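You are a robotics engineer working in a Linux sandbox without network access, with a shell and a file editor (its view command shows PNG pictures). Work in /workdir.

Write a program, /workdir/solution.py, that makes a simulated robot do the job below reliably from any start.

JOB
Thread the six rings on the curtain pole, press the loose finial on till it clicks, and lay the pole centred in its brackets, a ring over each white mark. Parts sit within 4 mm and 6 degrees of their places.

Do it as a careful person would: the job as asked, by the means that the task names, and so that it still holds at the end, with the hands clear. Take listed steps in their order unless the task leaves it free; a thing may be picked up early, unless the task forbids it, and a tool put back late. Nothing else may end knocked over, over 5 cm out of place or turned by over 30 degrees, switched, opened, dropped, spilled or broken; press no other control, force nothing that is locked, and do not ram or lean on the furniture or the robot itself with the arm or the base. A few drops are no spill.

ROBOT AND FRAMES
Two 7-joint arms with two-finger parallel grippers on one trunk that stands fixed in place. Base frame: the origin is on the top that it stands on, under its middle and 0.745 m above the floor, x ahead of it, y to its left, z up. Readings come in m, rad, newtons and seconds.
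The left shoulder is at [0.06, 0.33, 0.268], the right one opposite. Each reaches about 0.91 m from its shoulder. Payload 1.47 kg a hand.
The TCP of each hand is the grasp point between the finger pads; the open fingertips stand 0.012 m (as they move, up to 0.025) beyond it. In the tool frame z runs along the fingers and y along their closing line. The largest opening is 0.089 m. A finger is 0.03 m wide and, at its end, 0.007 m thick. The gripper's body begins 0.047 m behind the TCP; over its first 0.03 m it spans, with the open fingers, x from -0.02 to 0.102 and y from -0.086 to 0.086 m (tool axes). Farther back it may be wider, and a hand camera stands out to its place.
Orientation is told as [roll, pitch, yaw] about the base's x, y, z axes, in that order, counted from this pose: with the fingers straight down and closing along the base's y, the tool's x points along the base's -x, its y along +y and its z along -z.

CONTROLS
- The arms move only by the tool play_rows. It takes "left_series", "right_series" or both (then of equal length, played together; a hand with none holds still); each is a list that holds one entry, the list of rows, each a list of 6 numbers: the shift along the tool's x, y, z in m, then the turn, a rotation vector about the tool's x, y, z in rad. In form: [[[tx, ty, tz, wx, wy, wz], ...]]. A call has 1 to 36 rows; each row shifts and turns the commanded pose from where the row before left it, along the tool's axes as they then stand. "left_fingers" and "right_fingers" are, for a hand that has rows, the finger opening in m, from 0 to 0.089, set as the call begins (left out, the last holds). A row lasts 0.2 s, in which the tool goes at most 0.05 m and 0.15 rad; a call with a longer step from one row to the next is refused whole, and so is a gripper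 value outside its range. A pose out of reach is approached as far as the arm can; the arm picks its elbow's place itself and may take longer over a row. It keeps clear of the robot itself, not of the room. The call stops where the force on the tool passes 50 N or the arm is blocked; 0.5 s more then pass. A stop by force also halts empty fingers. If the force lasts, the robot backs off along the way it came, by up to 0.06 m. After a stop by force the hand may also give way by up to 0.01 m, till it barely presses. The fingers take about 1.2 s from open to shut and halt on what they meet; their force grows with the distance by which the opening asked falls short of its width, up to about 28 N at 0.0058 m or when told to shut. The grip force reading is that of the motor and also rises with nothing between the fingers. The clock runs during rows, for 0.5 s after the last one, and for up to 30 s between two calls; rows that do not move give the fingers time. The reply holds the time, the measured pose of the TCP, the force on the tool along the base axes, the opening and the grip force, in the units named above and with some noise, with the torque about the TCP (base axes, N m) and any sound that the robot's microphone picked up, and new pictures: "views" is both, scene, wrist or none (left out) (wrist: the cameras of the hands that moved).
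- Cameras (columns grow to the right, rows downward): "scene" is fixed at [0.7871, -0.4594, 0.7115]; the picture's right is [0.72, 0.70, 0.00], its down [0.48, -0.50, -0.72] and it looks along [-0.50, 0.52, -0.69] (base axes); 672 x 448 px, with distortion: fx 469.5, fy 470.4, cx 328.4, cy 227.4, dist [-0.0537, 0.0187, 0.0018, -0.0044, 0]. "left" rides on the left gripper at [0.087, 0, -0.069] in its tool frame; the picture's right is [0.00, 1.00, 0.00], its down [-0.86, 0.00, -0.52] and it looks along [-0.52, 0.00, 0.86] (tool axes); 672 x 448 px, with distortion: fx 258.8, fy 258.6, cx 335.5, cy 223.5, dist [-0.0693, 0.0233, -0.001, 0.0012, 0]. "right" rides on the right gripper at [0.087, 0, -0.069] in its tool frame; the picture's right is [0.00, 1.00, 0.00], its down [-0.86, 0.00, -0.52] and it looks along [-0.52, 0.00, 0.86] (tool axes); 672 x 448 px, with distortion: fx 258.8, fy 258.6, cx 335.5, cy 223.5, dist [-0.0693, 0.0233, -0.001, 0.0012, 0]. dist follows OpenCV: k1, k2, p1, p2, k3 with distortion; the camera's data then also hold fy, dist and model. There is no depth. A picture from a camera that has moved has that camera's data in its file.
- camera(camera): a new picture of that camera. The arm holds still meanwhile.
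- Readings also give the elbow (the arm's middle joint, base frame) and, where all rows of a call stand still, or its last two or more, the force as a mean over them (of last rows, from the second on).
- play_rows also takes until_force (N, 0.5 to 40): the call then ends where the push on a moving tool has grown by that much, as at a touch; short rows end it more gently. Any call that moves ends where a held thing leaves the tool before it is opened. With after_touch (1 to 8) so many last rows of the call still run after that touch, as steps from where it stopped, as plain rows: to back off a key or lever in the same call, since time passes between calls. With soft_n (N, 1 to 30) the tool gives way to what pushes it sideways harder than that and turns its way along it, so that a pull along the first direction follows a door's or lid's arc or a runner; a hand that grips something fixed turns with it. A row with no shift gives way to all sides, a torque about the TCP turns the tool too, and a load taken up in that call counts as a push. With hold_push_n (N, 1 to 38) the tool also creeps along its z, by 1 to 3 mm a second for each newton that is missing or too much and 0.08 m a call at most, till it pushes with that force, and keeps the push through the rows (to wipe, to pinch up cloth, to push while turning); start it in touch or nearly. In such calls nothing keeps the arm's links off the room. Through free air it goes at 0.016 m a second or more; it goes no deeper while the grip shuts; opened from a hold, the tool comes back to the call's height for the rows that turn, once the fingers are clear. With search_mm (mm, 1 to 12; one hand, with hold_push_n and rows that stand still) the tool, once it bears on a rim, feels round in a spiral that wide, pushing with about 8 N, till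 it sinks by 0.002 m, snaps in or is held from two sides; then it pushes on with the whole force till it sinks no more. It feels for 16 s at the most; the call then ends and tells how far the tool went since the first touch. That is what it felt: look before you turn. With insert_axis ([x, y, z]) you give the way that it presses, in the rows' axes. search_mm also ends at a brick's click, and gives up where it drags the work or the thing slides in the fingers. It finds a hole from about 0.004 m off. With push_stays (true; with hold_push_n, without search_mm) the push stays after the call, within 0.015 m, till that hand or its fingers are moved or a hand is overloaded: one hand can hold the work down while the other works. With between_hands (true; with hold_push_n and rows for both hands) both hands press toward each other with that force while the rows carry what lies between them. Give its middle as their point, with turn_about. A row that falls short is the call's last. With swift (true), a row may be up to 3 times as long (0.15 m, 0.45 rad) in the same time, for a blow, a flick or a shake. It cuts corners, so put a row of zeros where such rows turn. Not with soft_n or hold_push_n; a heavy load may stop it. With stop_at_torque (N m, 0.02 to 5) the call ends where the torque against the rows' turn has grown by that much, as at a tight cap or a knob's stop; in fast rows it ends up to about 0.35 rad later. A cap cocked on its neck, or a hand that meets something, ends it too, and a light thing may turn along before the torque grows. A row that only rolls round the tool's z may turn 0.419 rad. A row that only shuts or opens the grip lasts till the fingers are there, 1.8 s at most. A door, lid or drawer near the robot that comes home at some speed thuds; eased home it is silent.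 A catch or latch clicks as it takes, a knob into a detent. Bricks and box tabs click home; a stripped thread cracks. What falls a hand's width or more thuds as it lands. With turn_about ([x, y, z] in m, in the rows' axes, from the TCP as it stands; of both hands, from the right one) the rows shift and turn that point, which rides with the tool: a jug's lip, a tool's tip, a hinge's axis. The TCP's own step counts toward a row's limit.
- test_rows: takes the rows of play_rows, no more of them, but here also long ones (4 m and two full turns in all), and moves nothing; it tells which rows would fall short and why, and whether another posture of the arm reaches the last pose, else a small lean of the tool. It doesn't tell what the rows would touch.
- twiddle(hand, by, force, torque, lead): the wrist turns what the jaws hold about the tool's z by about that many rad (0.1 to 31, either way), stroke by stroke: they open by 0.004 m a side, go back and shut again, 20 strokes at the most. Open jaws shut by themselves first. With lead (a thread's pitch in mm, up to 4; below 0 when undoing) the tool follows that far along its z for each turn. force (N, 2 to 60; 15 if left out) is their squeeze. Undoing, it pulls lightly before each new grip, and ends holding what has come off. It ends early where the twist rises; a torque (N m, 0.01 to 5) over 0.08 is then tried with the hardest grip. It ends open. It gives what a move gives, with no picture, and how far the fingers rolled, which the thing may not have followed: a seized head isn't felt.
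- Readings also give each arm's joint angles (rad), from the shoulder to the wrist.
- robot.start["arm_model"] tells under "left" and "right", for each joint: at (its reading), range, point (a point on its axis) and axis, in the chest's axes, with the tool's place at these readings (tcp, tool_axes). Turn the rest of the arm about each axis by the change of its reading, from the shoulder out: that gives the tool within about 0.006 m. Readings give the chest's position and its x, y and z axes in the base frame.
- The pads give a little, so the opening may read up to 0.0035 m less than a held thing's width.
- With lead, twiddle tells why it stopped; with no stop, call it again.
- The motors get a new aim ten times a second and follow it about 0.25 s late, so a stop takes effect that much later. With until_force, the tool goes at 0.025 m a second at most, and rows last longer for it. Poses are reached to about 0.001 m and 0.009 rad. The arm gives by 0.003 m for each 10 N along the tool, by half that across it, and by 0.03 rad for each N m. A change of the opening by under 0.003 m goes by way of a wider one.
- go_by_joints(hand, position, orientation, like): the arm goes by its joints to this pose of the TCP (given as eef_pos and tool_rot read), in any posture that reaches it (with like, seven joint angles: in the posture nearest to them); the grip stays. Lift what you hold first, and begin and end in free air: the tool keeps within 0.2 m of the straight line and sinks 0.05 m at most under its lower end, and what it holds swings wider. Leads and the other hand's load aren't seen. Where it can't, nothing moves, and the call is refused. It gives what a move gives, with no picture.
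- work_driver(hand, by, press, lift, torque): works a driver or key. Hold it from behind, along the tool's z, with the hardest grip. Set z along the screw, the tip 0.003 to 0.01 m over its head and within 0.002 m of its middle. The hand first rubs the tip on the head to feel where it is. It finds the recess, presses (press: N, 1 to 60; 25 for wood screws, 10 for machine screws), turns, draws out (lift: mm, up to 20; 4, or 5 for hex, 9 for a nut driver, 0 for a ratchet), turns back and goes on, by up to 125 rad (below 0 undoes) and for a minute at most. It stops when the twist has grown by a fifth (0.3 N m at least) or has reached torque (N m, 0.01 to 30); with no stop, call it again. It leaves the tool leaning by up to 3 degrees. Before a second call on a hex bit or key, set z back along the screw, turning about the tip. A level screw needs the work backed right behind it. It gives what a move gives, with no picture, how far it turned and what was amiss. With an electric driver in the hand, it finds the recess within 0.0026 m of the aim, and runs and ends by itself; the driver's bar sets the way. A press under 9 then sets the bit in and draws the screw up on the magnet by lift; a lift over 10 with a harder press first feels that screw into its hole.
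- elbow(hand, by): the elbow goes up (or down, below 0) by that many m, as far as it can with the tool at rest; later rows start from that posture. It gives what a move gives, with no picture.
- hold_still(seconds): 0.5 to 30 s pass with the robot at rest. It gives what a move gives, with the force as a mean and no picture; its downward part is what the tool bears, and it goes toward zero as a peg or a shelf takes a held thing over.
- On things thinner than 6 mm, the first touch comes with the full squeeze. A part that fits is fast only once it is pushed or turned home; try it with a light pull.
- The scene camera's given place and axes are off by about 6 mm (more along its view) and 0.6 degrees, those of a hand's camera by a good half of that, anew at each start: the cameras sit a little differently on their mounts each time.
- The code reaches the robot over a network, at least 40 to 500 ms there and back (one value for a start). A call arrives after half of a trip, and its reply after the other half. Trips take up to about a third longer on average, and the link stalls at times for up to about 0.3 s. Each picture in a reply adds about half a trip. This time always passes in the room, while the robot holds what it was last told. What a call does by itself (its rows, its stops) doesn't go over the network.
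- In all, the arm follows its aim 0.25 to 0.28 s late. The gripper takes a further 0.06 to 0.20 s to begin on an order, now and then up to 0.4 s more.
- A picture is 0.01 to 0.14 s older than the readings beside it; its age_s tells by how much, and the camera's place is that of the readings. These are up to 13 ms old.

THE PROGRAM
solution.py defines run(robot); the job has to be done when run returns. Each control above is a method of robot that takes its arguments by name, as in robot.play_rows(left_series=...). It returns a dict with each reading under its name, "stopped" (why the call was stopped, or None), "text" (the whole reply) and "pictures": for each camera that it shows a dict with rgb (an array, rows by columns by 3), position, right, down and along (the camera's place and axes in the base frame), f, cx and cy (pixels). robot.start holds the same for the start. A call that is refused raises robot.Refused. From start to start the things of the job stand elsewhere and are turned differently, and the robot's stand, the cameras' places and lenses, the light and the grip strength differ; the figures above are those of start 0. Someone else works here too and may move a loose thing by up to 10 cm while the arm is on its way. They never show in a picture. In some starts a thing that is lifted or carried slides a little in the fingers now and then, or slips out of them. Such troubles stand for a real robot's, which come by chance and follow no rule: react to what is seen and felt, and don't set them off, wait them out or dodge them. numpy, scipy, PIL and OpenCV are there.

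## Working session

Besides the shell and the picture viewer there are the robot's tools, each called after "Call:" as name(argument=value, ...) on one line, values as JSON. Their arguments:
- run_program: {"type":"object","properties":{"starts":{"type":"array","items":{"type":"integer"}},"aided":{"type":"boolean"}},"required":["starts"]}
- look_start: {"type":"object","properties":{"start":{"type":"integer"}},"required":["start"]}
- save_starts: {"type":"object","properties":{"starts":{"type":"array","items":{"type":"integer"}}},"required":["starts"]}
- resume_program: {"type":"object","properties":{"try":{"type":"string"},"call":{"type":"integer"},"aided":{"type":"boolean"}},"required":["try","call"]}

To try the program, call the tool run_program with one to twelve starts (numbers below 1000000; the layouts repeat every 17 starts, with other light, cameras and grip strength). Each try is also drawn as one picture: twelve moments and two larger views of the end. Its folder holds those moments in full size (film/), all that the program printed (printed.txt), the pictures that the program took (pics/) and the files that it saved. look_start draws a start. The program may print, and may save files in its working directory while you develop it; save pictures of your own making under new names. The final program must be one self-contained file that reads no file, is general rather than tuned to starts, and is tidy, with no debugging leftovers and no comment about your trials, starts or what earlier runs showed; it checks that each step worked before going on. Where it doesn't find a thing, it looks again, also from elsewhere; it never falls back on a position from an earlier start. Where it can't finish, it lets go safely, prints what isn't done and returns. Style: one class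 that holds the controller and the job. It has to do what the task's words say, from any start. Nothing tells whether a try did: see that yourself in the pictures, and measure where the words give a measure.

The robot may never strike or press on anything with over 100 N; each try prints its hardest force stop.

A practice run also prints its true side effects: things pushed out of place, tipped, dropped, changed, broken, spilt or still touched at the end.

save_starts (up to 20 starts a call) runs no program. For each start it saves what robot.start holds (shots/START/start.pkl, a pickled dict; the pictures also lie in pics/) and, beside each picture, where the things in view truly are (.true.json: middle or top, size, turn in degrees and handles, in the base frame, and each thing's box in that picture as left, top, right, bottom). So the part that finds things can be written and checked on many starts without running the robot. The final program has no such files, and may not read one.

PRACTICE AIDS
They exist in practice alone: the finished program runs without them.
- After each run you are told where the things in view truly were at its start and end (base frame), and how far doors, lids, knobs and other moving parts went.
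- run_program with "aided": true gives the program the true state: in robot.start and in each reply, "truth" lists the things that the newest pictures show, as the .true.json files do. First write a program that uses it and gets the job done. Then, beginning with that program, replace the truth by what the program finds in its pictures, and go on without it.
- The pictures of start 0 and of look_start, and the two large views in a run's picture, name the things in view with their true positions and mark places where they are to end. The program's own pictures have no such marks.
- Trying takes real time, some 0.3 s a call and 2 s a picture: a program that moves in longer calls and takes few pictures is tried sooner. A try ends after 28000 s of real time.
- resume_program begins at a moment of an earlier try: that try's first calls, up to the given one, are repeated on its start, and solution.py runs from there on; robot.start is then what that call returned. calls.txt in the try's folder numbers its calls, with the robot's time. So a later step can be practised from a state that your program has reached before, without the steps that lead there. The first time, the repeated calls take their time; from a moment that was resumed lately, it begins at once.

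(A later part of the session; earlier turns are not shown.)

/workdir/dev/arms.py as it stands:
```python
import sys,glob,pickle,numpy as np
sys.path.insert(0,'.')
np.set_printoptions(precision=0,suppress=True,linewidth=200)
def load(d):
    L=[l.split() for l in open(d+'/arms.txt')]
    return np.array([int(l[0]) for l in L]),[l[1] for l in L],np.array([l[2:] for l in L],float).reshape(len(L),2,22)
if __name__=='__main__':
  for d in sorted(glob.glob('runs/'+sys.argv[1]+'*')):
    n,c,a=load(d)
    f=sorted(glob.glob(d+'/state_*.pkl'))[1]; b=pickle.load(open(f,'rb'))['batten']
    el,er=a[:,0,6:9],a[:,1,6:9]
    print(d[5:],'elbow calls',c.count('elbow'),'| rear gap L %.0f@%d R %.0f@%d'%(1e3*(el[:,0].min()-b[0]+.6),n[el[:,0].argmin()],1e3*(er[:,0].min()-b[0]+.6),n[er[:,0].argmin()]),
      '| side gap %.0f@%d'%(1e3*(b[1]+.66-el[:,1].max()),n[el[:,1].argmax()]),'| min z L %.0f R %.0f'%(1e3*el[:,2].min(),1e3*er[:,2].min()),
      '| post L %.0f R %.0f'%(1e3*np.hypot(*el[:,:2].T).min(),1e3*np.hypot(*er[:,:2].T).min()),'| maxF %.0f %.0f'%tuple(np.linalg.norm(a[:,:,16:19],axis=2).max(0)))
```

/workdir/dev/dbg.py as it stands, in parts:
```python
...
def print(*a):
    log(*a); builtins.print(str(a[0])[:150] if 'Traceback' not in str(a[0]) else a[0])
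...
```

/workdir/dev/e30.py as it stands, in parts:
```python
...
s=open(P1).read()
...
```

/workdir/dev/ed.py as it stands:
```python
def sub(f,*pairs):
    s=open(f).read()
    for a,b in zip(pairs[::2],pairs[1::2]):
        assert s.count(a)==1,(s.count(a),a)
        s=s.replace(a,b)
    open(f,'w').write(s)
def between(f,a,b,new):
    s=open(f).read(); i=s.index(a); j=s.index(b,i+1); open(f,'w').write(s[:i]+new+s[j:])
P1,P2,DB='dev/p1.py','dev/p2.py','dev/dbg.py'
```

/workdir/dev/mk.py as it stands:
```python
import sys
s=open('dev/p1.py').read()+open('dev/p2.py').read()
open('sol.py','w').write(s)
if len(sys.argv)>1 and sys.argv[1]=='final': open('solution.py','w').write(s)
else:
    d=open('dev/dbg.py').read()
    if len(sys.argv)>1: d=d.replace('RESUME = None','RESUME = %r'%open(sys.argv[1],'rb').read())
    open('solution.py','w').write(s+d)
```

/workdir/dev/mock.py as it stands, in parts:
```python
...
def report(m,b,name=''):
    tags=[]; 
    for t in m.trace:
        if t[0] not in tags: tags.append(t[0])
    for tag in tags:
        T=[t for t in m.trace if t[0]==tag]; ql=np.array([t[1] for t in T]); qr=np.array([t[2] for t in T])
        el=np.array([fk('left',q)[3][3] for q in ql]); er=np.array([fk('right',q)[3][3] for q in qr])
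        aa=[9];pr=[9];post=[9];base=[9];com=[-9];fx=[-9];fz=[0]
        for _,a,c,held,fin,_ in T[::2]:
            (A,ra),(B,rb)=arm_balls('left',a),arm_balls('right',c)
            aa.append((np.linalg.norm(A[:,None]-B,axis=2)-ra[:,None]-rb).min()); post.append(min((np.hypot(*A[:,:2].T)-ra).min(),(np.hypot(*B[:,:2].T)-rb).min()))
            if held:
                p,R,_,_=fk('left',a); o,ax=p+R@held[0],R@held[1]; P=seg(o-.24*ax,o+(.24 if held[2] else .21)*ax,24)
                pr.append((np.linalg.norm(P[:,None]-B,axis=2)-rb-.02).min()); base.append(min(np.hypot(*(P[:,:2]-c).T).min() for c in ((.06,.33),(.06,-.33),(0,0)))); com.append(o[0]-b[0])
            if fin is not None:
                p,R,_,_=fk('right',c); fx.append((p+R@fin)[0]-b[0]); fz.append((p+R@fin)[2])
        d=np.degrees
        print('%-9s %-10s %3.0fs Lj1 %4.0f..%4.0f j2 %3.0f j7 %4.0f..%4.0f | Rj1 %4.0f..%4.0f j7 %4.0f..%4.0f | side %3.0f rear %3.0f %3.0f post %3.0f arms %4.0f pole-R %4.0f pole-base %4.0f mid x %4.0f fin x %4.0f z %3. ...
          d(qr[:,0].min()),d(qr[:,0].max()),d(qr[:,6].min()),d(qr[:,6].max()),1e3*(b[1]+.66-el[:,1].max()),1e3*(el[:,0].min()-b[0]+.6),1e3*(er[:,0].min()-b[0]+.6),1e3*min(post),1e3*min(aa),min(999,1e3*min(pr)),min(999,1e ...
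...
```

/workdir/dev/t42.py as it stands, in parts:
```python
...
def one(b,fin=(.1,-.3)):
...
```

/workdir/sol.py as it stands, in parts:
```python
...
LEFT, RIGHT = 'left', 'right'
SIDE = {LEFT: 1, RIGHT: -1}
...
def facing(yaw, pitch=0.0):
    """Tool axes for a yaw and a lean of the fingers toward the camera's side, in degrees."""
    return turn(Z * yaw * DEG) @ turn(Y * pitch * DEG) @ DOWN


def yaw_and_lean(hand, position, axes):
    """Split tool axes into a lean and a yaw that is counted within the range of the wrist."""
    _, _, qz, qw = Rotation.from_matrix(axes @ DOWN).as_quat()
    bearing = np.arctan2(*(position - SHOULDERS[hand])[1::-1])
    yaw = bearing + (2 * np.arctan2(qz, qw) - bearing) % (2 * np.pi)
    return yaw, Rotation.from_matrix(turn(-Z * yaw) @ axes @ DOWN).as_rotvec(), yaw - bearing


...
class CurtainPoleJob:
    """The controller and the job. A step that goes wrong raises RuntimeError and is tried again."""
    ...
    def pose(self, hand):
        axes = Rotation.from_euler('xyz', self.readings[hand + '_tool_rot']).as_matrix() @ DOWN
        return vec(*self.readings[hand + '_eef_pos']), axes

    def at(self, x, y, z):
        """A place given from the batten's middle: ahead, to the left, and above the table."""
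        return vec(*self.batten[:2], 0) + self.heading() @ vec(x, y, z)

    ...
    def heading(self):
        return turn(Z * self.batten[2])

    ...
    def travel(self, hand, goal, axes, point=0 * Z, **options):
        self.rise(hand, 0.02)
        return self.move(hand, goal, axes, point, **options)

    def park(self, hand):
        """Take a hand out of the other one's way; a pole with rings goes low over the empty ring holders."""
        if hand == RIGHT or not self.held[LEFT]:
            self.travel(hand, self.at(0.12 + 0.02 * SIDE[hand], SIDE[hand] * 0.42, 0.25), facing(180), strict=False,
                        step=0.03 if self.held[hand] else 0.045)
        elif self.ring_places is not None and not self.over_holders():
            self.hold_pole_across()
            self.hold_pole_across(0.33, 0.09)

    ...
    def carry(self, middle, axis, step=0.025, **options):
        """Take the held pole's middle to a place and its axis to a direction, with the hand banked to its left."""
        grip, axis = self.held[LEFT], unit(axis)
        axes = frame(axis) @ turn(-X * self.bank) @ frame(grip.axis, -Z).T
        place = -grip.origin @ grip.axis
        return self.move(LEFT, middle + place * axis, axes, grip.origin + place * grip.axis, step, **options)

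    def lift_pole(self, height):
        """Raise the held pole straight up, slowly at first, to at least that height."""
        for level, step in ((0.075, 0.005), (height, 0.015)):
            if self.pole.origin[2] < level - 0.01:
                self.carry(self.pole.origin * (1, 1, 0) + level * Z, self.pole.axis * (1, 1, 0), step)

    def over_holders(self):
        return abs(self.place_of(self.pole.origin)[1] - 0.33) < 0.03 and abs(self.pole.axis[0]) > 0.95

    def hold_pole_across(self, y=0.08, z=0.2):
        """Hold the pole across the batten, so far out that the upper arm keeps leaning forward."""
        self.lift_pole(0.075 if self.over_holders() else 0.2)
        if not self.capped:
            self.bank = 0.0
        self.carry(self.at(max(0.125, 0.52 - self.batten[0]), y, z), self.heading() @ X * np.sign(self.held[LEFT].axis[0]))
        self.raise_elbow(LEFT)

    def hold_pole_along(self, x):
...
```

```bash
cd /workdir && cat > dev/t44.py <<'E'
import sys; sys.path.insert(0,'dev')
import t42
from mock import *
b=(.345,-.19)
old=CurtainPoleJob.call
def call(s,c,**a):
    r=old(s,c,**a)
    if s.robot.tag in('swing','press'):
        p,R=s.pose(LEFT); y,l,o=yaw_and_lean(LEFT,p,R)
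        print(s.robot.tag,c,[k for k in a if 'series' in k],p*1e3,np.degrees([y,*l,o]),np.degrees(s.readings['left_joint angles']),s.readings['left_elbow']*1e3)
    return r
CurtainPoleJob.call=call
t42.one(b)
E
OMP_NUM_THREADS=1 python3 dev/t44.py
```

```text
press play_rows ['right_series'] [423.  83. 161.] [261. -37.  24.   0. 295.] [ 50.  37. -18.  80.   3. 108. 111.] [213. 174. 470.]
press play_rows ['right_series'] [423.  83. 161.] [261. -37.  24.   0. 295.] [ 50.  37. -18.  80.   3. 108. 111.] [213. 174. 470.]
press play_rows ['right_series'] [423.  83. 161.] [261. -37.  24.   0. 295.] [ 50.  37. -18.  80.   3. 108. 111.] [213. 174. 470.]
press play_rows ['right_series'] [423.  83. 161.] [261. -37.  24.   0. 295.] [ 50.  37. -18.  80.   3. 108. 111.] [213. 174. 470.]
press play_rows ['right_series'] [423.  83. 161.] [261. -37.  24.   0. 295.] [ 50.  37. -18.  80.   3. 108. 111.] [213. 174. 470.]
press play_rows ['right_series'] [423.  83. 161.] [261. -37.  24.   0. 295.] [ 50.  37. -18.  80.   3. 108. 111.] [213. 174. 470.]
press play_rows ['right_series'] [423.  83. 161.] [261. -37.  24.   0. 295.] [ 50.  37. -18.  80.   3. 108. 111.] [213. 174. 470.]
swing play_rows ['left_series'] [423.  83. 211.] [261. -37.  24.   0. 295.] [ 50.  35. -19.  75.   2. 115. 111.] [209. 181. 479.]
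swing play_rows ['left_series'] [505. -19. 211.] [216. -37.  24.  -0. 254.] [ 55.  62. -14.  32. -19. 120.  75.] [233. 107. 363.]
swing play_rows ['left_series'] [ 583. -118.  211.] [171. -37.  24.  -0. 211.] [ 56.  78. -22.   7. -23. 103.  37.] [240.  93. 283.]
swing play_rows ['left_series'] [-453.    7.  729.] [125.  50. -39.  -0. 272.] [ 145.   38. -103.   18.  136.   99.   92.] [-51. 188. 505.]
swing play_rows ['left_series'] [-293.  -48.  630.] [116.  33. -26.  -0. 249.] [119.  38. -98.  13. 139. 128.  77.] [ 21. 153. 504.]
swing elbow [] [-293.  -48.  630.] [116.  33. -26.  -0. 249.] [119.  38. -98.  13. 139. 128.  77.] [ 21. 153. 504.]
swing play_rows ['left_series'] [-136. -101.  530.] [107.  15. -14.  -0. 221.] [ 100.   40. -104.    2.  134.  143.   49.] [ 81. 147. 502.]
swing elbow [] [-133. -103.  529.] [108.  15. -13.   0. 222.] [ 100.   39. -144.    2.  175.  144.   52.] [ 65. 174. 521.]
swing play_rows ['left_series'] [ 380.  291. -140.] [ -6. -28.  80.   0.   1.] [ 175. -116.   20.   -3.  175.  145.  175.] [342. 373. 184.]
swing play_rows ['left_series'] [339. 422. -23.] [377.  18.  61.   0. 359.] [172. -80. 175.  68. 175. -95.   8.] [354. 378. 267.]
swing play_rows ['left_series'] [278. 461.  34.] [365.  22.  58.   0. 334.] [175. -59. 175. 100. 161. -80.   9.] [337. 359. 374.]
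swing play_rows ['left_series'] [193. 475.  90.] [364.  27.  57.   0. 317.] [175. -41. 175. 127. 154. -72.  16.] [291. 355. 454.]
swing play_rows ['left_series'] [121. 441. 129.] [373.  29.  55.   0. 312.] [175. -27. 175. 143. 159. -70.  21.] [239. 350. 505.]
swing play_rows ['left_series'] [130. 366. 200.] [352. -11.  56.   0. 325.] [175. -11. 175. 144. 175. -82. -15.] [167. 344. 546.]
swing play_rows ['left_series'] [204. 655. 221.] [223. -54.  10.   0. 157.] [ 160.   -7.  174.  138.  117.  -65. -118.] [141. 365. 552.]
ERR swing the left arm fell short
```

```bash
cd /workdir && python3 - <<'E'
import sys; sys.path.insert(0,'dev')
from ed import *
sub('dev/mock.py',"Lj1 %4.0f..%4.0f j2 %3.0f j7","Lj1 %4.0f..%4.0f j2 %3.0f j4 %3.0f/%3.0f j7","d(ql[:,1].min()),d(ql[:,6].min())","d(ql[:,1].min()),d(ql[:,3].min()),d(qr[:,3].min()),d(ql[:,6].min())")
sub(P2,'''        self.lift_pole(0.075 if self.over_holders() else 0.2)
        if not self.capped:
            self.bank = 0.0
        self.carry(self.at(max(0.125, 0.52 - self.batten[0]), y, z), self.heading() @ X * np.sign(self.held[LEFT].axis[0]))
''','''        self.lift_pole(0.075 if self.over_holders() else 0.2)
        if not self.capped:
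            self.bank = 0.0
        x = 0.42 - self.batten[0] if self.bank else max(0.125, 0.52 - self.batten[0])
        self.carry(self.at(x, y, z), self.heading() @ X * np.sign(self.held[LEFT].axis[0]))
''')
E
python3 dev/mk.py; OMP_NUM_THREADS=1 python3 dev/t42.py | egrep "ERR|swing|lay|show |repark"
```

```text
295,-90   show        26s Lj1   51.. 113 j2  -0 j4 108/150 j7  -16..  70 | Rj1  -12..  23 j7  -56..   4 | side 277 rear 358 286 post 115 arms   65 pole-R  110 pole-base  172 mid x  225 fin x  100 z 141
295,-90   repark      22s Lj1   33..  72 j2  11 j4 102/132 j7   20.. 105 | Rj1  -45..   0 j7 -129.. -33 | side 283 rear 431 251 post 187 arms  261 pole-R   60 pole-base  266 mid x  225 fin x  -99 z   0
295,-90   swing       15s Lj1   60..  77 j2  -4 j4  94/132 j7   29.. 107 | Rj1  -34.. -34 j7  -30.. -30 | side 269 rear 383 333 post 129 arms  131 pole-R  130 pole-base  166 mid x  125 fin x  -99 z   0
295,-90   lay         11s Lj1   49..  77 j2 -27 j4 132/132 j7   17..  83 | Rj1  -34.. -34 j7  -30.. -30 | side 144 rear 328 333 post 130 arms  135 pole-R  158 pole-base  235 mid x    0 fin x  -99 z   0
295,-140  show        26s Lj1   64.. 110 j2   7 j4  99/148 j7    5..  70 | Rj1  -14..  16 j7  -61..  -2 | side 267 rear 369 290 post 124 arms   65 pole-R  110 pole-base  194 mid x  225 fin x  100 z 141
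295,-140  repark      21s Lj1   36..  65 j2  13 j4  92/127 j7   38.. 110 | Rj1  -43.. -11 j7 -130.. -36 | side 243 rear 448 275 post 181 arms  261 pole-R   60 pole-base  282 mid x  225 fin x  -99 z   0
295,-140  swing       12s Lj1   56..  72 j2   4 j4  81/127 j7   27.. 111 | Rj1  -34.. -34 j7  -34.. -34 | side 260 rear 392 353 post 114 arms  105 pole-R  130 pole-base  158 mid x  125 fin x  -99 z   0
295,-140  lay         11s Lj1   52..  73 j2 -25 j4 126/127 j7   22..  73 | Rj1  -34.. -34 j7  -34.. -34 | side 103 rear 340 353 post 118 arms  108 pole-R  158 pole-base  235 mid x    0 fin x  -99 z   0
345,-90   show        24s Lj1   37..  97 j2   8 j4 108/141 j7   -3..  59 | Rj1   -9..  14 j7  -60..   6 | side 305 rear 349 293 post 163 arms   65 pole-R  110 pole-base  216 mid x  175 fin x  100 z 141
345,-90   repark      21s Lj1   25..  57 j2  10 j4  93/123 j7   28.. 103 | Rj1  -31..  -1 j7 -127.. -26 | side 273 rear 399 227 post 206 arms  261 pole-R   60 pole-base  266 mid x  175 fin x  -99 z   0
345,-90   swing       12s Lj1   47..  64 j2   0 j4  89/123 j7   22.. 105 | Rj1  -25.. -25 j7  -25.. -25 | side 285 rear 342 319 post 147 arms  172 pole-R  131 pole-base  173 mid x   75 fin x  -99 z   0
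345,-90   lay         11s Lj1   45..  62 j2 -20 j4 123/123 j7    8..  82 | Rj1  -25.. -25 j7  -25.. -25 | side 183 rear 301 319 post 168 arms  176 pole-R  158 pole-base  285 mid x    0 fin x  -99 z   0
345,-140  show        24s Lj1   55..  95 j2  14 j4  99/138 j7    7..  61 | Rj1  -11..   9 j7  -65..  -0 | side 285 rear 350 296 post 146 arms   65 pole-R  110 pole-base  241 mid x  175 fin x  100 z 141
345,-140  repark      20s Lj1   28..  55 j2  13 j4  83/119 j7   43.. 108 | Rj1  -31.. -11 j7 -128.. -31 | side 234 rear 415 255 post 196 arms  261 pole-R   60 pole-base  287 mid x  175 fin x  -99 z   0
345,-140  swing       12s Lj1   46..  62 j2   8 j4  76/119 j7   22.. 109 | Rj1  -24.. -24 j7  -30.. -30 | side 269 rear 359 338 post 135 arms  150 pole-R  131 pole-base  167 mid x   75 fin x  -99 z   0
345,-140  lay         10s Lj1   41..  60 j2 -16 j4 122/119 j7   12..  71 | Rj1  -24.. -24 j7  -30.. -30 | side 154 rear 307 338 post 153 arms  154 pole-R  158 pole-base  285 mid x    0 fin x  -99 z   0
345,-190  show        25s Lj1   61..  90 j2  19 j4  89/135 j7   16..  63 | Rj1  -13..   6 j7  -69..   8 | side 256 rear 358 298 post 144 arms   65 pole-R  110 pole-base  259 mid x  175 fin x  100 z 141
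345,-190  repark      19s Lj1   36..  60 j2  16 j4  71/113 j7   50.. 111 | Rj1  -30.. -20 j7 -128.. -36 | side 203 rear 423 285 post 177 arms  261 pole-R   60 pole-base  272 mid x  175 fin x  -99 z   0
345,-190  swing       12s Lj1   50..  69 j2  15 j4  58/113 j7   19.. 111 | Rj1  -25.. -25 j7  -36.. -36 | side 255 rear 368 359 post 120 arms  133 pole-R  123 pole-base  173 mid x   75 fin x  -99 z   0
345,-190  lay         10s Lj1   45..  69 j2 -10 j4 113/113 j7   17..  63 | Rj1  -25.. -25 j7  -36.. -36 | side 123 rear 327 359 post 136 arms  134 pole-R  158 pole-base  285 mid x    0 fin x  -99 z   0
395,-40   show        22s Lj1   14..  84 j2  11 j4 115/131 j7  -15..  45 | Rj1   -3..   7 j7  -55..  -0 | side 324 rear 319 299 post 184 arms   65 pole-R  110 pole-base  249 mid x  125 fin x  100 z 141
395,-40   repark      20s Lj1   12..  47 j2   7 j4  87/117 j7   14..  98 | Rj1  -19..   6 j7 -124.. -17 | side 304 rear 345 209 post 229 arms  261 pole-R   60 pole-base  253 mid x  125 fin x  -99 z   0
395,-40   swing       12s Lj1   37..  56 j2  -3 j4  87/117 j7   13..  99 | Rj1  -16.. -16 j7  -17.. -17 | side 317 rear 288 297 post 176 arms  237 pole-R  133 pole-base  184 mid x   70 fin x  -99 z   0
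395,-40   lay         10s Lj1   30..  52 j2 -15 j4 112/117 j7   -6..  93 | Rj1  -16.. -16 j7  -17.. -17 | side 260 rear 254 297 post 207 arms  245 pole-R  158 pole-base  339 mid x    0 fin x  -99 z   0
395,-90   show        24s Lj1   31..  81 j2  15 j4 108/131 j7   -6..  49 | Rj1   -6..   5 j7  -60..   7 | side 310 rear 327 292 post 173 arms   65 pole-R  110 pole-base  262 mid x  125 fin x  100 z 141
395,-90   repark      20s Lj1   20..  49 j2  10 j4  80/114 j7   32.. 101 | Rj1  -20..  -2 j7 -124.. -22 | side 267 rear 356 225 post 217 arms  261 pole-R   60 pole-base  266 mid x  125 fin x  -99 z   0
395,-90   swing       12s Lj1   39..  58 j2   4 j4  80/114 j7   14.. 103 | Rj1  -23.. -23 j7  -22.. -22 | side 299 rear 306 311 post 161 arms  211 pole-R  133 pole-base  176 mid x   70 fin x  -99 z   0
395,-90   lay         10s Lj1   34..  53 j2 -13 j4 113/114 j7   -0..  80 | Rj1  -23.. -23 j7  -22.. -22 | side 217 rear 263 311 post 195 arms  219 pole-R  158 pole-base  335 mid x    0 fin x  -99 z   0
395,-140  show        24s Lj1   46..  83 j2  18 j4  99/129 j7    3..  53 | Rj1   -8..   1 j7  -65..   1 | side 289 rear 325 296 post 164 arms   65 pole-R  110 pole-base  283 mid x  125 fin x  100 z 141
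395,-140  repark      20s Lj1   24..  50 j2  13 j4  70/109 j7   46.. 106 | Rj1  -21.. -11 j7 -125.. -28 | side 229 rear 368 247 post 206 arms  261 pole-R   60 pole-base  287 mid x  125 fin x  -99 z   0
395,-140  swing       12s Lj1   39..  59 j2  11 j4  68/109 j7   15.. 107 | Rj1  -23.. -23 j7  -28.. -28 | side 279 rear 325 328 post 149 arms  190 pole-R  133 pole-base  177 mid x   70 fin x  -99 z   0
395,-140  lay         10s Lj1   32..  54 j2  -7 j4 112/109 j7    6..  69 | Rj1  -23.. -23 j7  -28.. -28 | side 190 rear 281 328 post 181 arms  200 pole-R  158 pole-base  335 mid x    0 fin x  -99 z   0
295,-40   show        25s Lj1   15.. 113 j2 -10 j4 115/151 j7  -46..  72 | Rj1   -7..  25 j7  -53..   1 | side 276 rear 349 296 post  98 arms   65 pole-R  110 pole-base  151 mid x  225 fin x  100 z 141
295,-40   repark      22s Lj1   27..  78 j2   9 j4 110/135 j7   -2.. 101 | Rj1  -38..  11 j7 -128.. -27 | side 322 rear 418 252 post 195 arms  262 pole-R   61 pole-base  253 mid x  225 fin x  -99 z   0
295,-40   swing       15s Lj1   64..  84 j2 -13 j4 104/135 j7   29.. 103 | Rj1  -33.. -33 j7  -25.. -25 | side 270 rear 382 315 post 149 arms  164 pole-R  130 pole-base  171 mid x  125 fin x  -99 z   0
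295,-40   lay         13s Lj1   43..  83 j2 -27 j4 131/135 j7    9..  90 | Rj1  -33.. -33 j7  -25.. -25 | side 198 rear 319 315 post 130 arms  169 pole-R  158 pole-base  241 mid x    0 fin x  -99 z   0
295,-190  show        26s Lj1   61.. 107 j2  15 j4  88/144 j7   21..  70 | Rj1  -18..  13 j7  -65..   6 | side 251 rear 377 292 post 122 arms   65 pole-R  110 pole-base  215 mid x  225 fin x  100 z 141
295,-190  repark      20s Lj1   37..  63 j2  16 j4  80/121 j7   49.. 114 | Rj1  -38.. -20 j7 -131.. -40 | side 205 rear 464 301 post 171 arms  261 pole-R   60 pole-base  254 mid x  225 fin x  -99 z   0
295,-190  swing       12s Lj1   55..  70 j2  13 j4  63/121 j7   25.. 115 | Rj1  -34.. -34 j7  -39.. -39 | side 247 rear 406 375 post 104 arms   89 pole-R  110 pole-base  158 mid x  125 fin x  -99 z   0
295,-190  lay         10s Lj1   49..  72 j2 -20 j4 117/121 j7   24..  64 | Rj1  -34.. -34 j7  -39.. -39 | side  81 rear 349 375 post 106 arms   92 pole-R  158 pole-base  235 mid x    0 fin x  -99 z   0
395,-190  show        24s Lj1   56..  77 j2  22 j4  88/125 j7   14..  56 | Rj1  -11..  -4 j7  -69..  -6 | side 254 rear 337 304 post 167 arms   65 pole-R  110 pole-base  305 mid x  125 fin x  100 z 141
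395,-190  repark      19s Lj1   34..  57 j2  16 j4  55/103 j7   51.. 108 | Rj1  -20.. -17 j7 -125.. -34 | side 201 rear 374 272 post 184 arms  261 pole-R   60 pole-base  288 mid x  125 fin x  -99 z   0
395,-190  swing       12s Lj1   44..  68 j2  19 j4  47/103 j7   11.. 108 | Rj1  -14.. -14 j7  -35.. -35 | side 264 rear 329 351 post 129 arms  148 pole-R  133 pole-base  183 mid x   70 fin x  -99 z   0
395,-190  lay         10s Lj1   40..  68 j2  -2 j4 107/103 j7   11..  60 | Rj1  -14.. -14 j7  -35.. -35 | side 157 rear 300 351 post 153 arms  176 pole-R  158 pole-base  335 mid x    0 fin x  -99 z   0
```

```bash
cd /workdir && cat > dev/t44.py <<'E'
import sys; sys.path.insert(0,'dev')
import t42
from mock import *
b=eval(sys.argv[1]); tags=sys.argv[2:]
old=CurtainPoleJob.call
def call(s,c,**a):
    r=old(s,c,**a)
    if s.robot.tag in tags:
        p,R=s.pose(LEFT); y,l,o=yaw_and_lean(LEFT,p,R)
        print(s.robot.tag,c,[k for k in a if 'series' in k],p*1e3,np.degrees([y,*l,o]),np.degrees(s.readings['left_joint angles']),s.readings['left_elbow']*1e3,'gap %.0f'%(1e3*(b[1]+.66-s.readings['left_elbow'][1])))
    return r
CurtainPoleJob.call=call
t42.one(b)
E
OMP_NUM_THREADS=1 python3 dev/t44.py "(.295,-.14)" swing lay; python3 dev/arms.py 033 | tail -30
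```

```text
swing play_rows ['left_series'] [373. 133. 211.] [261. -37.  24.   0. 293.] [ 57.  21. -24.  98.   0. 107. 111.] [160. 218. 525.] gap 302
swing play_rows ['left_series'] [430.  31. 211.] [216. -37.  24.  -0. 255.] [ 63.  32. -15.  82. -19. 103.  85.] [161. 159. 489.] gap 361
swing play_rows ['left_series'] [483. -68. 211.] [171. -37.  24.  -0. 214.] [ 67.  31. -10.  85. -38.  80.  60.] [146. 154. 492.] gap 366
swing play_rows ['left_series'] [ 383. -137.  216.] [126. -37.  24.  -0. 181.] [ 72.  12.  -4. 114. -55.  52.  49.] [ 98. 227. 545.] gap 293
swing play_rows ['left_series'] [ 287. -203.  221.] [ 81. -37.  24.  -0. 148.] [ 70.   4.  -2. 126. -66.  19.  27.] [ 88. 260. 556.] gap 260
swing play_rows ['left_series'] [ 287. -203.  181.] [ 81. -37.  24.   0. 148.] [ 71.   9.  -4. 126. -78.  17.  39.] [ 96. 239. 549.] gap 281
lay play_rows ['left_series'] [ 287. -173.   86.] [ 81. -37.  24.   0. 146.] [  71.   18.   -5.  127. -111.   16.   73.] [111. 199. 530.] gap 321
lay play_rows ['left_series'] [ 287. -173.   86.] [ 81. -37.  24.  -0. 146.] [  71.   18.   -5.  127. -111.   16.   73.] [111. 199. 530.] gap 321
lay play_rows ['left_series'] [ 256. -145.  129.] [ 81. -37.  24.  -0. 148.] [  73.    6.   -5.  136. -100.   18.   63.] [ 88. 253. 554.] gap 267
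lay play_rows ['left_series'] [316.  -3. 169.] [114. -25.  16.  -0. 166.] [ 71. -15. -11. 148. -47.  35.  30.] [ 62. 356. 565.] gap 164
lay play_rows ['left_series'] [395. 122. 210.] [147. -12.   8.   0. 179.] [ 64. -20. -24. 140. -27.  54.  22.] [ 55. 388. 560.] gap 132
lay elbow [] [395. 122. 210.] [147. -12.   8.   0. 179.] [ 64. -20. -24. 140. -27.  54.  22.] [ 55. 388. 560.] gap 132
lay play_rows ['left_series'] [435. 280. 250.] [180.   0.   0.   0. 188.] [ 52. -24. -39. 131. -16.  69.  22.] [ 35. 417. 552.] gap 103
033_start46 elbow calls 24 | rear gap L 260@6 R 201@199 | side gap 88@162 | min z L 392 R 498 | post L 195 R 255 | maxF 4 4
033_start47 elbow calls 10 | rear gap L 214@2 R 179@116 | side gap 103@1 | min z L 341 R 472 | post L 232 R 277 | maxF 5 5
033_start48 elbow calls 18 | rear gap L 253@129 R 250@8 | side gap 66@166 | min z L 433 R 538 | post L 190 R 292 | maxF 3 2
033_start49 elbow calls 12 | rear gap L 198@1 R 176@217 | side gap 123@1 | min z L 344 R 460 | post L 212 R 293 | maxF 4 3
033_start50 elbow calls 10 | rear gap L 177@1 R 184@3 | side gap 160@1 | min z L 359 R 456 | post L 247 R 252 | maxF 3 3
033_start51 elbow calls 37 | rear gap L 258@118 R 239@7 | side gap 80@172 | min z L 422 R 504 | post L 196 R 265 | maxF 4 3
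033_start52 elbow calls 10 | rear gap L 212@2 R 183@3 | side gap 150@1 | min z L 352 R 469 | post L 228 R 269 | maxF 4 4
033_start53 elbow calls 14 | rear gap L 212@2 R 177@188 | side gap 127@1 | min z L 335 R 462 | post L 188 R 274 | maxF 3 3
033_start54 elbow calls 33 | rear gap L 249@1 R 205@222 | side gap 119@1 | min z L 391 R 475 | post L 148 R 286 | maxF 5 4
033_start58 elbow calls 24 | rear gap L 249@175 R 208@261 | side gap 79@226 | min z L 406 R 487 | post L 196 R 280 | maxF 3 3
033_start60 elbow calls 30 | rear gap L 259@23 R 206@9 | side gap 81@275 | min z L 381 R 513 | post L 212 R 247 | maxF 4 4
033_start61 elbow calls 17 | rear gap L 257@117 R 206@6 | side gap 141@39 | min z L 394 R 474 | post L 157 R 291 | maxF 3 3
```

```bash
cd /workdir && python3 - <<'E'
import sys; sys.path.insert(0,'dev')
from ed import *
sub(P2,'''            self.travel(hand, self.at(0.12 + 0.02 * SIDE[hand], SIDE[hand] * 0.42, 0.25), facing(180), strict=False,
                        step=0.03 if self.held[hand] else 0.045)
''','''            place = self.at(0.1, -0.42, 0.25) if hand == RIGHT else self.at(0.54 - self.batten[0], 0.42, 0.23)
            self.travel(hand, place, facing(180), strict=False, step=0.03 if self.held[hand] else 0.045)
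''')
E
python3 dev/mk.py; OMP_NUM_THREADS=1 python3 dev/t42.py | egrep "ERR|lay";  OMP_NUM_THREADS=1 python3 dev/t44.py "(.295,-.14)" lay
```

```text
295,-90   lay         11s Lj1   54..  77 j2 -19 j4 114/132 j7   -2..  83 | Rj1  -34.. -34 j7  -30.. -30 | side 181 rear 372 333 post 130 arms  135 pole-R  158 pole-base  235 mid x    0 fin x  -99 z   0
295,-140  lay         10s Lj1   50..  73 j2 -13 j4 114/127 j7    4..  73 | Rj1  -34.. -34 j7  -34.. -34 | side 162 rear 373 353 post 118 arms  108 pole-R  158 pole-base  235 mid x    0 fin x  -99 z   0
345,-90   lay         10s Lj1   43..  62 j2 -16 j4 114/123 j7   -2..  82 | Rj1  -25.. -25 j7  -25.. -25 | side 201 rear 312 319 post 168 arms  176 pole-R  158 pole-base  285 mid x    0 fin x  -99 z   0
345,-140  lay         10s Lj1   37..  60 j2  -9 j4 114/119 j7    5..  71 | Rj1  -24.. -24 j7  -30.. -30 | side 184 rear 326 338 post 153 arms  154 pole-R  158 pole-base  285 mid x    0 fin x  -99 z   0
345,-190  lay         10s Lj1   40..  69 j2  -3 j4 112/113 j7   10..  63 | Rj1  -25.. -25 j7  -36.. -36 | side 157 rear 344 359 post 136 arms  134 pole-R  158 pole-base  285 mid x    0 fin x  -99 z   0
395,-40   lay         10s Lj1   29..  52 j2 -14 j4 114/117 j7   -7..  93 | Rj1  -16.. -16 j7  -17.. -17 | side 262 rear 257 297 post 207 arms  245 pole-R  158 pole-base  339 mid x    0 fin x  -99 z   0
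395,-90   lay         10s Lj1   33..  53 j2 -11 j4 114/114 j7   -1..  80 | Rj1  -23.. -23 j7  -22.. -22 | side 223 rear 269 311 post 195 arms  219 pole-R  158 pole-base  335 mid x    0 fin x  -99 z   0
395,-140  lay         10s Lj1   31..  54 j2  -6 j4 114/109 j7    5..  69 | Rj1  -23.. -23 j7  -28.. -28 | side 196 rear 286 328 post 181 arms  200 pole-R  158 pole-base  335 mid x    0 fin x  -99 z   0
295,-40   lay         13s Lj1   47..  83 j2 -21 j4 114/135 j7   -9..  90 | Rj1  -33.. -33 j7  -25.. -25 | side 211 rear 365 315 post 130 arms  169 pole-R  158 pole-base  241 mid x    0 fin x  -99 z   0
295,-190  lay         10s Lj1   42..  72 j2  -6 j4 112/121 j7   10..  64 | Rj1  -34.. -34 j7  -39.. -39 | side 148 rear 385 375 post 106 arms   92 pole-R  158 pole-base  235 mid x    0 fin x  -99 z   0
395,-190  lay         10s Lj1   39..  68 j2  -1 j4 107/103 j7   10..  60 | Rj1  -14.. -14 j7  -35.. -35 | side 163 rear 305 351 post 153 arms  176 pole-R  158 pole-base  335 mid x    0 fin x  -99 z   0
lay play_rows ['left_series'] [ 287. -173.   86.] [ 81. -37.  24.   0. 146.] [  71.   18.   -5.  127. -111.   16.   73.] [111. 199. 530.] gap 321
lay play_rows ['left_series'] [ 287. -173.   86.] [ 81. -37.  24.  -0. 146.] [  71.   18.   -5.  127. -111.   16.   73.] [111. 199. 530.] gap 321
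lay play_rows ['left_series'] [ 256. -145.  129.] [ 81. -37.  24.  -0. 148.] [  73.    6.   -5.  136. -100.   18.   63.] [ 88. 253. 554.] gap 267
lay play_rows ['left_series'] [351.  -3. 163.] [114. -25.  16.  -0. 163.] [ 68. -10. -13. 146. -48.  31.  27.] [ 71. 335. 565.] gap 185
lay play_rows ['left_series'] [445. 138. 196.] [147. -12.   8.  -0. 173.] [ 60. -12. -28. 136. -24.  49.  15.] [ 73. 357. 564.] gap 163
lay play_rows ['left_series'] [540. 280. 230.] [180.  -0.   0.   0. 186.] [ 50.   3. -45. 114.   3.  64.   4.] [124. 312. 558.] gap 208
```

Call:
run_program(starts=[48,60,58,51,46,62,63,64,65,66,67,68], aided=true)

```text
start 48: the program ran to its end; ended at 716 s after 512 calls; force stops 0; side effects: none; picture: runs/034_start48/film.png
truly, at the start (base frame, m): curtain pole middle [0.431, -0.159, 0.037], turned 180.0 degrees; curtain ring middle [0.45, 0.19, 0.034], turned 0.0 degrees; curtain ring middle [0.408, 0.19, 0.034], turned 0.0 degrees; curtain ring middle [0.366, 0.19, 0.034], turned 0.0 degrees; curtain ring middle [0.324, 0.19, 0.034], turned 0.0 degrees; curtain ring middle [0.282, 0.19, 0.034], turned 0.0 degrees; curtain ring middle [0.24, 0.19, 0.034], turned 0.0 degrees; loose finial middle [0.408, -0.508, 0.037], turned -84.0 degrees; curtain batten middle [0.295, -0.14, 0.049], turned 90.0 degrees; blue work board middle [0.345, -0.14, 0.018], turned 90.0 degrees
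truly, at the end (base frame, m): curtain pole middle [0.296, -0.158, 0.075], turned 180.0 degrees; curtain ring middle [0.296, -0.316, 0.064], turned -91.0 degrees; curtain ring middle [0.297, -0.23, 0.064], turned -91.0 degrees; curtain ring middle [0.296, -0.17, 0.064], turned -91.0 degrees; curtain ring middle [0.295, -0.111, 0.064], turned -90.0 degrees; curtain ring middle [0.297, -0.051, 0.064], turned -90.0 degrees; curtain ring middle [0.297, 0.035, 0.064], turned -90.0 degrees; loose finial middle [0.297, 0.081, 0.075], turned 0.0 degrees
Setback: the right hand lost what it held.
Setback: the right hand lost what it held.
Done: the pole lies centred in its brackets, with a ring over each mark.

start 60: the program ran to its end; ended at 737 s after 426 calls; force stops 0; side effects: none; picture: runs/034_start60/film.png
truly, at the start (base frame, m): curtain pole middle [0.481, -0.209, 0.037], turned 180.0 degrees; curtain ring middle [0.5, 0.14, 0.034], turned 0.0 degrees; curtain ring middle [0.458, 0.14, 0.034], turned 0.0 degrees; curtain ring middle [0.416, 0.14, 0.034], turned 0.0 degrees; curtain ring middle [0.374, 0.14, 0.034], turned 0.0 degrees; curtain ring middle [0.332, 0.14, 0.034], turned 0.0 degrees; curtain ring middle [0.29, 0.14, 0.034], turned 0.0 degrees; loose finial middle [0.451, -0.478, 0.037], turned 176.0 degrees; curtain batten middle [0.345, -0.19, 0.049], turned 90.0 degrees; blue work board middle [0.395, -0.19, 0.018], turned 90.0 degrees
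truly, at the end (base frame, m): curtain pole middle [0.345, -0.208, 0.075], turned -180.0 degrees; curtain ring middle [0.344, -0.365, 0.064], turned -89.0 degrees; curtain ring middle [0.347, -0.28, 0.064], turned -90.0 degrees; curtain ring middle [0.347, -0.22, 0.064], turned -89.0 degrees; curtain ring middle [0.347, -0.16, 0.064], turned -90.0 degrees; curtain ring middle [0.346, -0.1, 0.064], turned -90.0 degrees; curtain ring middle [0.347, -0.013, 0.064], turned -90.0 degrees; loose finial middle [0.345, 0.031, 0.075], turned -180.0 degrees
Done: the pole lies centred in its brackets, with a ring over each mark.

start 58: the program ran to its end; ended at 628 s after 461 calls; force stops 0; side effects: none; picture: runs/034_start58/film.png
truly, at the start (base frame, m): curtain pole middle [0.481, -0.109, 0.037], turned 180.0 degrees; curtain ring middle [0.5, 0.24, 0.034], turned 0.0 degrees; curtain ring middle [0.458, 0.24, 0.034], turned 0.0 degrees; curtain ring middle [0.416, 0.24, 0.034], turned 0.0 degrees; curtain ring middle [0.374, 0.24, 0.034], turned 0.0 degrees; curtain ring middle [0.332, 0.24, 0.034], turned 0.0 degrees; curtain ring middle [0.29, 0.24, 0.034], turned 0.0 degrees; loose finial middle [0.392, -0.375, 0.037], turned -172.0 degrees; blue work board middle [0.395, -0.09, 0.018], turned 90.0 degrees; curtain batten middle [0.345, -0.09, 0.049], turned 90.0 degrees
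truly, at the end (base frame, m): curtain pole middle [0.346, -0.109, 0.075], turned 180.0 degrees; curtain ring middle [0.346, -0.267, 0.064], turned -90.0 degrees; curtain ring middle [0.347, -0.182, 0.064], turned -91.0 degrees; curtain ring middle [0.348, -0.123, 0.064], turned -90.0 degrees; curtain ring middle [0.348, -0.062, 0.064], turned -91.0 degrees; curtain ring middle [0.347, -0.002, 0.064], turned -90.0 degrees; curtain ring middle [0.347, 0.084, 0.064], turned -89.0 degrees; loose finial middle [0.347, 0.13, 0.075], turned 180.0 degrees
Done: the pole lies centred in its brackets, with a ring over each mark.

start 51: the program ran to its end; ended at 357 s after 204 calls; force stops 0; side effects: cp pole is still touched; picture: runs/034_start51/film.png
truly, at the start (base frame, m): curtain pole middle [0.431, -0.109, 0.037], turned 180.0 degrees; curtain ring middle [0.45, 0.24, 0.034], turned 0.0 degrees; curtain ring middle [0.408, 0.24, 0.034], turned 0.0 degrees; curtain ring middle [0.366, 0.24, 0.034], turned 0.0 degrees; curtain ring middle [0.324, 0.24, 0.034], turned 0.0 degrees; curtain ring middle [0.282, 0.24, 0.034], turned 0.0 degrees; curtain ring middle [0.24, 0.24, 0.034], turned 0.0 degrees; loose finial middle [0.21, -0.149, 0.037], turned 146.0 degrees; blue work board middle [0.345, -0.09, 0.018], turned 90.0 degrees; curtain batten middle [0.295, -0.09, 0.049], turned 90.0 degrees
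truly, at the end (base frame, m): curtain pole middle [0.399, 0.058, 0.193], turned 115.0 degrees; curtain ring middle [0.414, 0.067, 0.19], turned 31.0 degrees; curtain ring middle [0.379, 0.043, 0.187], turned 32.0 degrees; curtain ring middle [0.239, -0.055, 0.173], turned 32.0 degrees; loose finial middle [0.204, -0.079, 0.173], turned 127.0 degrees; blue work board middle [0.345, -0.09, 0.018], turned 90.0 degrees; curtain batten middle [0.295, -0.09, 0.049], turned 90.0 degrees
Setback: the left arm fell short.
Setback: the left arm fell short.
Setback: the left arm fell short.
Setback: the left arm fell short.
Setback: the left arm fell short.
Setback: the left arm fell short.
Not done: laying the pole in its brackets, centring the pole and its rings.

start 46: the program ran to its end; ended at 749 s after 532 calls; force stops 1, the hardest at 50 N; side effects: none; picture: runs/034_start46/film.png
truly, at the start (base frame, m): curtain pole middle [0.481, -0.109, 0.037], turned 180.0 degrees; curtain ring middle [0.5, 0.24, 0.034], turned 0.0 degrees; curtain ring middle [0.458, 0.24, 0.034], turned 0.0 degrees; curtain ring middle [0.416, 0.24, 0.034], turned 0.0 degrees; curtain ring middle [0.374, 0.24, 0.034], turned 0.0 degrees; curtain ring middle [0.332, 0.24, 0.034], turned 0.0 degrees; curtain ring middle [0.29, 0.24, 0.034], turned 0.0 degrees; loose finial middle [0.353, -0.439, 0.037], turned -96.0 degrees; blue work board middle [0.395, -0.09, 0.018], turned 90.0 degrees; curtain batten middle [0.345, -0.09, 0.049], turned 90.0 degrees
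truly, at the end (base frame, m): curtain pole middle [0.346, -0.11, 0.075], turned 180.0 degrees; curtain ring middle [0.346, -0.265, 0.064], turned -91.0 degrees; curtain ring middle [0.347, -0.181, 0.064], turned -91.0 degrees; curtain ring middle [0.347, -0.12, 0.064], turned -90.0 degrees; curtain ring middle [0.347, -0.06, 0.064], turned -91.0 degrees; curtain ring middle [0.346, 0.0, 0.064], turned -91.0 degrees; curtain ring middle [0.347, 0.083, 0.064], turned -90.0 degrees; loose finial middle [0.348, 0.129, 0.075], turned 180.0 degrees
Setback: the left arm was stopped (stopped in row 4 (left hand): the force on the tool passed its limit at 50 N (the readings are from after the stop)
Done: the pole lies centred in its brackets, with a ring over each mark.

start 62: the program ran to its end; ended at 607 s after 439 calls; force stops 0; side effects: none; picture: runs/034_start62/film.png
truly, at the start (base frame, m): curtain pole middle [0.481, -0.209, 0.037], turned 180.0 degrees; curtain ring middle [0.5, 0.14, 0.034], turned 0.0 degrees; curtain ring middle [0.458, 0.14, 0.034], turned 0.0 degrees; curtain ring middle [0.416, 0.14, 0.034], turned 0.0 degrees; curtain ring middle [0.374, 0.14, 0.034], turned 0.0 degrees; curtain ring middle [0.332, 0.14, 0.034], turned 0.0 degrees; curtain ring middle [0.29, 0.14, 0.034], turned 0.0 degrees; loose finial middle [0.416, -0.378, 0.037], turned -31.0 degrees; curtain batten middle [0.345, -0.19, 0.049], turned 90.0 degrees; blue work board middle [0.395, -0.19, 0.018], turned 90.0 degrees
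truly, at the end (base frame, m): curtain pole middle [0.344, -0.211, 0.075], turned 180.0 degrees; curtain ring middle [0.345, -0.365, 0.064], turned -90.0 degrees; curtain ring middle [0.345, -0.28, 0.064], turned -90.0 degrees; curtain ring middle [0.345, -0.219, 0.064], turned -91.0 degrees; curtain ring middle [0.346, -0.16, 0.064], turned -90.0 degrees; curtain ring middle [0.343, -0.1, 0.064], turned -89.0 degrees; curtain ring middle [0.344, -0.014, 0.064], turned -90.0 degrees; loose finial middle [0.344, 0.028, 0.075], turned 0.0 degrees
Done: the pole lies centred in its brackets, with a ring over each mark.

start 63: the program ran to its end; ended at 595 s after 408 calls; force stops 0; side effects: none; picture: runs/034_start63/film.png
truly, at the start (base frame, m): curtain pole middle [0.481, -0.109, 0.037], turned 180.0 degrees; curtain ring middle [0.5, 0.24, 0.034], turned 0.0 degrees; curtain ring middle [0.458, 0.24, 0.034], turned 0.0 degrees; curtain ring middle [0.416, 0.24, 0.034], turned 0.0 degrees; curtain ring middle [0.374, 0.24, 0.034], turned 0.0 degrees; curtain ring middle [0.332, 0.24, 0.034], turned 0.0 degrees; curtain ring middle [0.29, 0.24, 0.034], turned 0.0 degrees; loose finial middle [0.353, -0.439, 0.037], turned -96.0 degrees; curtain batten middle [0.345, -0.09, 0.049], turned 90.0 degrees; blue work board middle [0.395, -0.09, 0.018], turned 90.0 degrees
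truly, at the end (base frame, m): curtain pole middle [0.345, -0.11, 0.075], turned -180.0 degrees; curtain ring middle [0.344, -0.266, 0.064], turned -91.0 degrees; curtain ring middle [0.343, -0.181, 0.064], turned -90.0 degrees; curtain ring middle [0.346, -0.12, 0.064], turned -91.0 degrees; curtain ring middle [0.347, -0.059, 0.064], turned -91.0 degrees; curtain ring middle [0.345, -0.001, 0.064], turned -90.0 degrees; curtain ring middle [0.345, 0.084, 0.064], turned -90.0 degrees; loose finial middle [0.345, 0.128, 0.075], turned 180.0 degrees
Done: the pole lies centred in its brackets, with a ring over each mark.

start 64: the program ran to its end; ended at 733 s after 477 calls; force stops 0; side effects: none; picture: runs/034_start64/film.png
truly, at the start (base frame, m): curtain pole middle [0.531, -0.159, 0.037], turned 180.0 degrees; curtain ring middle [0.55, 0.19, 0.034], turned 0.0 degrees; curtain ring middle [0.508, 0.19, 0.034], turned 0.0 degrees; curtain ring middle [0.466, 0.19, 0.034], turned 0.0 degrees; curtain ring middle [0.424, 0.19, 0.034], turned 0.0 degrees; curtain ring middle [0.382, 0.19, 0.034], turned 0.0 degrees; curtain ring middle [0.34, 0.19, 0.034], turned 0.0 degrees; loose finial middle [0.324, -0.292, 0.037], turned 61.0 degrees; curtain batten middle [0.395, -0.14, 0.049], turned 90.0 degrees; blue work board middle [0.445, -0.14, 0.018], turned 90.0 degrees
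truly, at the end (base frame, m): curtain pole middle [0.396, -0.159, 0.075], turned 180.0 degrees; curtain ring middle [0.396, -0.315, 0.064], turned -92.0 degrees; curtain ring middle [0.395, -0.23, 0.064], turned -90.0 degrees; curtain ring middle [0.396, -0.171, 0.064], turned -90.0 degrees; curtain ring middle [0.395, -0.111, 0.064], turned -90.0 degrees; curtain ring middle [0.395, -0.051, 0.064], turned -90.0 degrees; curtain ring middle [0.396, 0.035, 0.064], turned -92.0 degrees; loose finial middle [0.397, 0.08, 0.075], turned 180.0 degrees
Setback: the right hand lost what it held.
Done: the pole lies centred in its brackets, with a ring over each mark.

start 65: the program ran to its end; ended at 660 s after 484 calls; force stops 0; side effects: none; picture: runs/034_start65/film.png
truly, at the start (base frame, m): curtain pole middle [0.431, -0.159, 0.037], turned 180.0 degrees; curtain ring middle [0.45, 0.19, 0.034], turned 0.0 degrees; curtain ring middle [0.408, 0.19, 0.034], turned 0.0 degrees; curtain ring middle [0.366, 0.19, 0.034], turned 0.0 degrees; curtain ring middle [0.324, 0.19, 0.034], turned 0.0 degrees; curtain ring middle [0.282, 0.19, 0.034], turned 0.0 degrees; curtain ring middle [0.24, 0.19, 0.034], turned 0.0 degrees; loose finial middle [0.408, -0.508, 0.037], turned -85.0 degrees; blue work board middle [0.345, -0.14, 0.018], turned 90.0 degrees; curtain batten middle [0.295, -0.14, 0.049], turned 90.0 degrees
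truly, at the end (base frame, m): curtain pole middle [0.295, -0.157, 0.075], turned -180.0 degrees; curtain ring middle [0.296, -0.315, 0.064], turned -89.0 degrees; curtain ring middle [0.296, -0.23, 0.064], turned -90.0 degrees; curtain ring middle [0.293, -0.17, 0.064], turned -90.0 degrees; curtain ring middle [0.295, -0.11, 0.064], turned -91.0 degrees; curtain ring middle [0.293, -0.05, 0.064], turned -90.0 degrees; curtain ring middle [0.293, 0.034, 0.064], turned -89.0 degrees; loose finial middle [0.294, 0.081, 0.075], turned 180.0 degrees
Done: the pole lies centred in its brackets, with a ring over each mark.

start 66: the program ran to its end; ended at 655 s after 433 calls; force stops 0; side effects: none; picture: runs/034_start66/film.png
truly, at the start (base frame, m): curtain pole middle [0.531, -0.159, 0.037], turned 180.0 degrees; curtain ring middle [0.55, 0.19, 0.034], turned 0.0 degrees; curtain ring middle [0.508, 0.19, 0.034], turned 0.0 degrees; curtain ring middle [0.466, 0.19, 0.034], turned 0.0 degrees; curtain ring middle [0.424, 0.19, 0.034], turned 0.0 degrees; curtain ring middle [0.382, 0.19, 0.034], turned 0.0 degrees; curtain ring middle [0.34, 0.19, 0.034], turned 0.0 degrees; loose finial middle [0.412, -0.602, 0.028], turned 13.0 degrees; curtain batten middle [0.395, -0.14, 0.049], turned 90.0 degrees; blue work board middle [0.445, -0.14, 0.018], turned 90.0 degrees
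truly, at the end (base frame, m): curtain pole middle [0.396, -0.16, 0.075], turned -180.0 degrees; curtain ring middle [0.398, -0.315, 0.064], turned -91.0 degrees; curtain ring middle [0.398, -0.232, 0.064], turned -89.0 degrees; curtain ring middle [0.398, -0.171, 0.064], turned -89.0 degrees; curtain ring middle [0.397, -0.11, 0.064], turned -91.0 degrees; curtain ring middle [0.396, -0.051, 0.064], turned -90.0 degrees; curtain ring middle [0.395, 0.035, 0.064], turned -89.0 degrees; loose finial middle [0.394, 0.079, 0.075], turned 0.0 degrees
Done: the pole lies centred in its brackets, with a ring over each mark.

start 67: the program ran to its end; ended at 612 s after 405 calls; force stops 0; side effects: none; picture: runs/034_start67/film.png
truly, at the start (base frame, m): curtain pole middle [0.531, -0.059, 0.037], turned 180.0 degrees; curtain ring middle [0.55, 0.29, 0.034], turned 0.0 degrees; curtain ring middle [0.508, 0.29, 0.034], turned 0.0 degrees; curtain ring middle [0.466, 0.29, 0.034], turned 0.0 degrees; curtain ring middle [0.424, 0.29, 0.034], turned 0.0 degrees; curtain ring middle [0.382, 0.29, 0.034], turned 0.0 degrees; curtain ring middle [0.34, 0.29, 0.034], turned 0.0 degrees; loose finial middle [0.481, -0.382, 0.037], turned 139.0 degrees; curtain batten middle [0.395, -0.04, 0.049], turned 90.0 degrees; blue work board middle [0.445, -0.04, 0.018], turned 90.0 degrees
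truly, at the end (base frame, m): curtain pole middle [0.395, -0.057, 0.075], turned 180.0 degrees; curtain ring middle [0.393, -0.214, 0.064], turned -90.0 degrees; curtain ring middle [0.397, -0.129, 0.064], turned -89.0 degrees; curtain ring middle [0.396, -0.069, 0.064], turned -90.0 degrees; curtain ring middle [0.395, -0.01, 0.064], turned -91.0 degrees; curtain ring middle [0.395, 0.05, 0.064], turned -88.0 degrees; curtain ring middle [0.394, 0.137, 0.064], turned -90.0 degrees; loose finial middle [0.396, 0.181, 0.075], turned -180.0 degrees
Done: the pole lies centred in its brackets, with a ring over each mark.

start 68: the program ran to its end; ended at 706 s after 493 calls; force stops 0; side effects: none; picture: runs/034_start68/film.png
truly, at the start (base frame, m): curtain pole middle [0.431, -0.109, 0.037], turned 180.0 degrees; curtain ring middle [0.45, 0.24, 0.034], turned 0.0 degrees; curtain ring middle [0.408, 0.24, 0.034], turned 0.0 degrees; curtain ring middle [0.366, 0.24, 0.034], turned 0.0 degrees; curtain ring middle [0.324, 0.24, 0.034], turned 0.0 degrees; curtain ring middle [0.282, 0.24, 0.034], turned 0.0 degrees; curtain ring middle [0.24, 0.24, 0.034], turned 0.0 degrees; loose finial middle [0.21, -0.149, 0.037], turned 146.0 degrees; blue work board middle [0.345, -0.09, 0.018], turned 90.0 degrees; curtain batten middle [0.295, -0.09, 0.049], turned 90.0 degrees
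truly, at the end (base frame, m): curtain pole middle [0.296, -0.109, 0.075], turned -180.0 degrees; curtain ring middle [0.296, -0.266, 0.064], turned -91.0 degrees; curtain ring middle [0.298, -0.179, 0.064], turned -90.0 degrees; curtain ring middle [0.297, -0.12, 0.064], turned -90.0 degrees; curtain ring middle [0.297, -0.06, 0.064], turned -90.0 degrees; curtain ring middle [0.297, 0.001, 0.064], turned -90.0 degrees; curtain ring middle [0.294, 0.084, 0.064], turned -90.0 degrees; loose finial middle [0.295, 0.13, 0.075], turned 0.0 degrees
Done: the pole lies centred in its brackets, with a ring over each mark.
```

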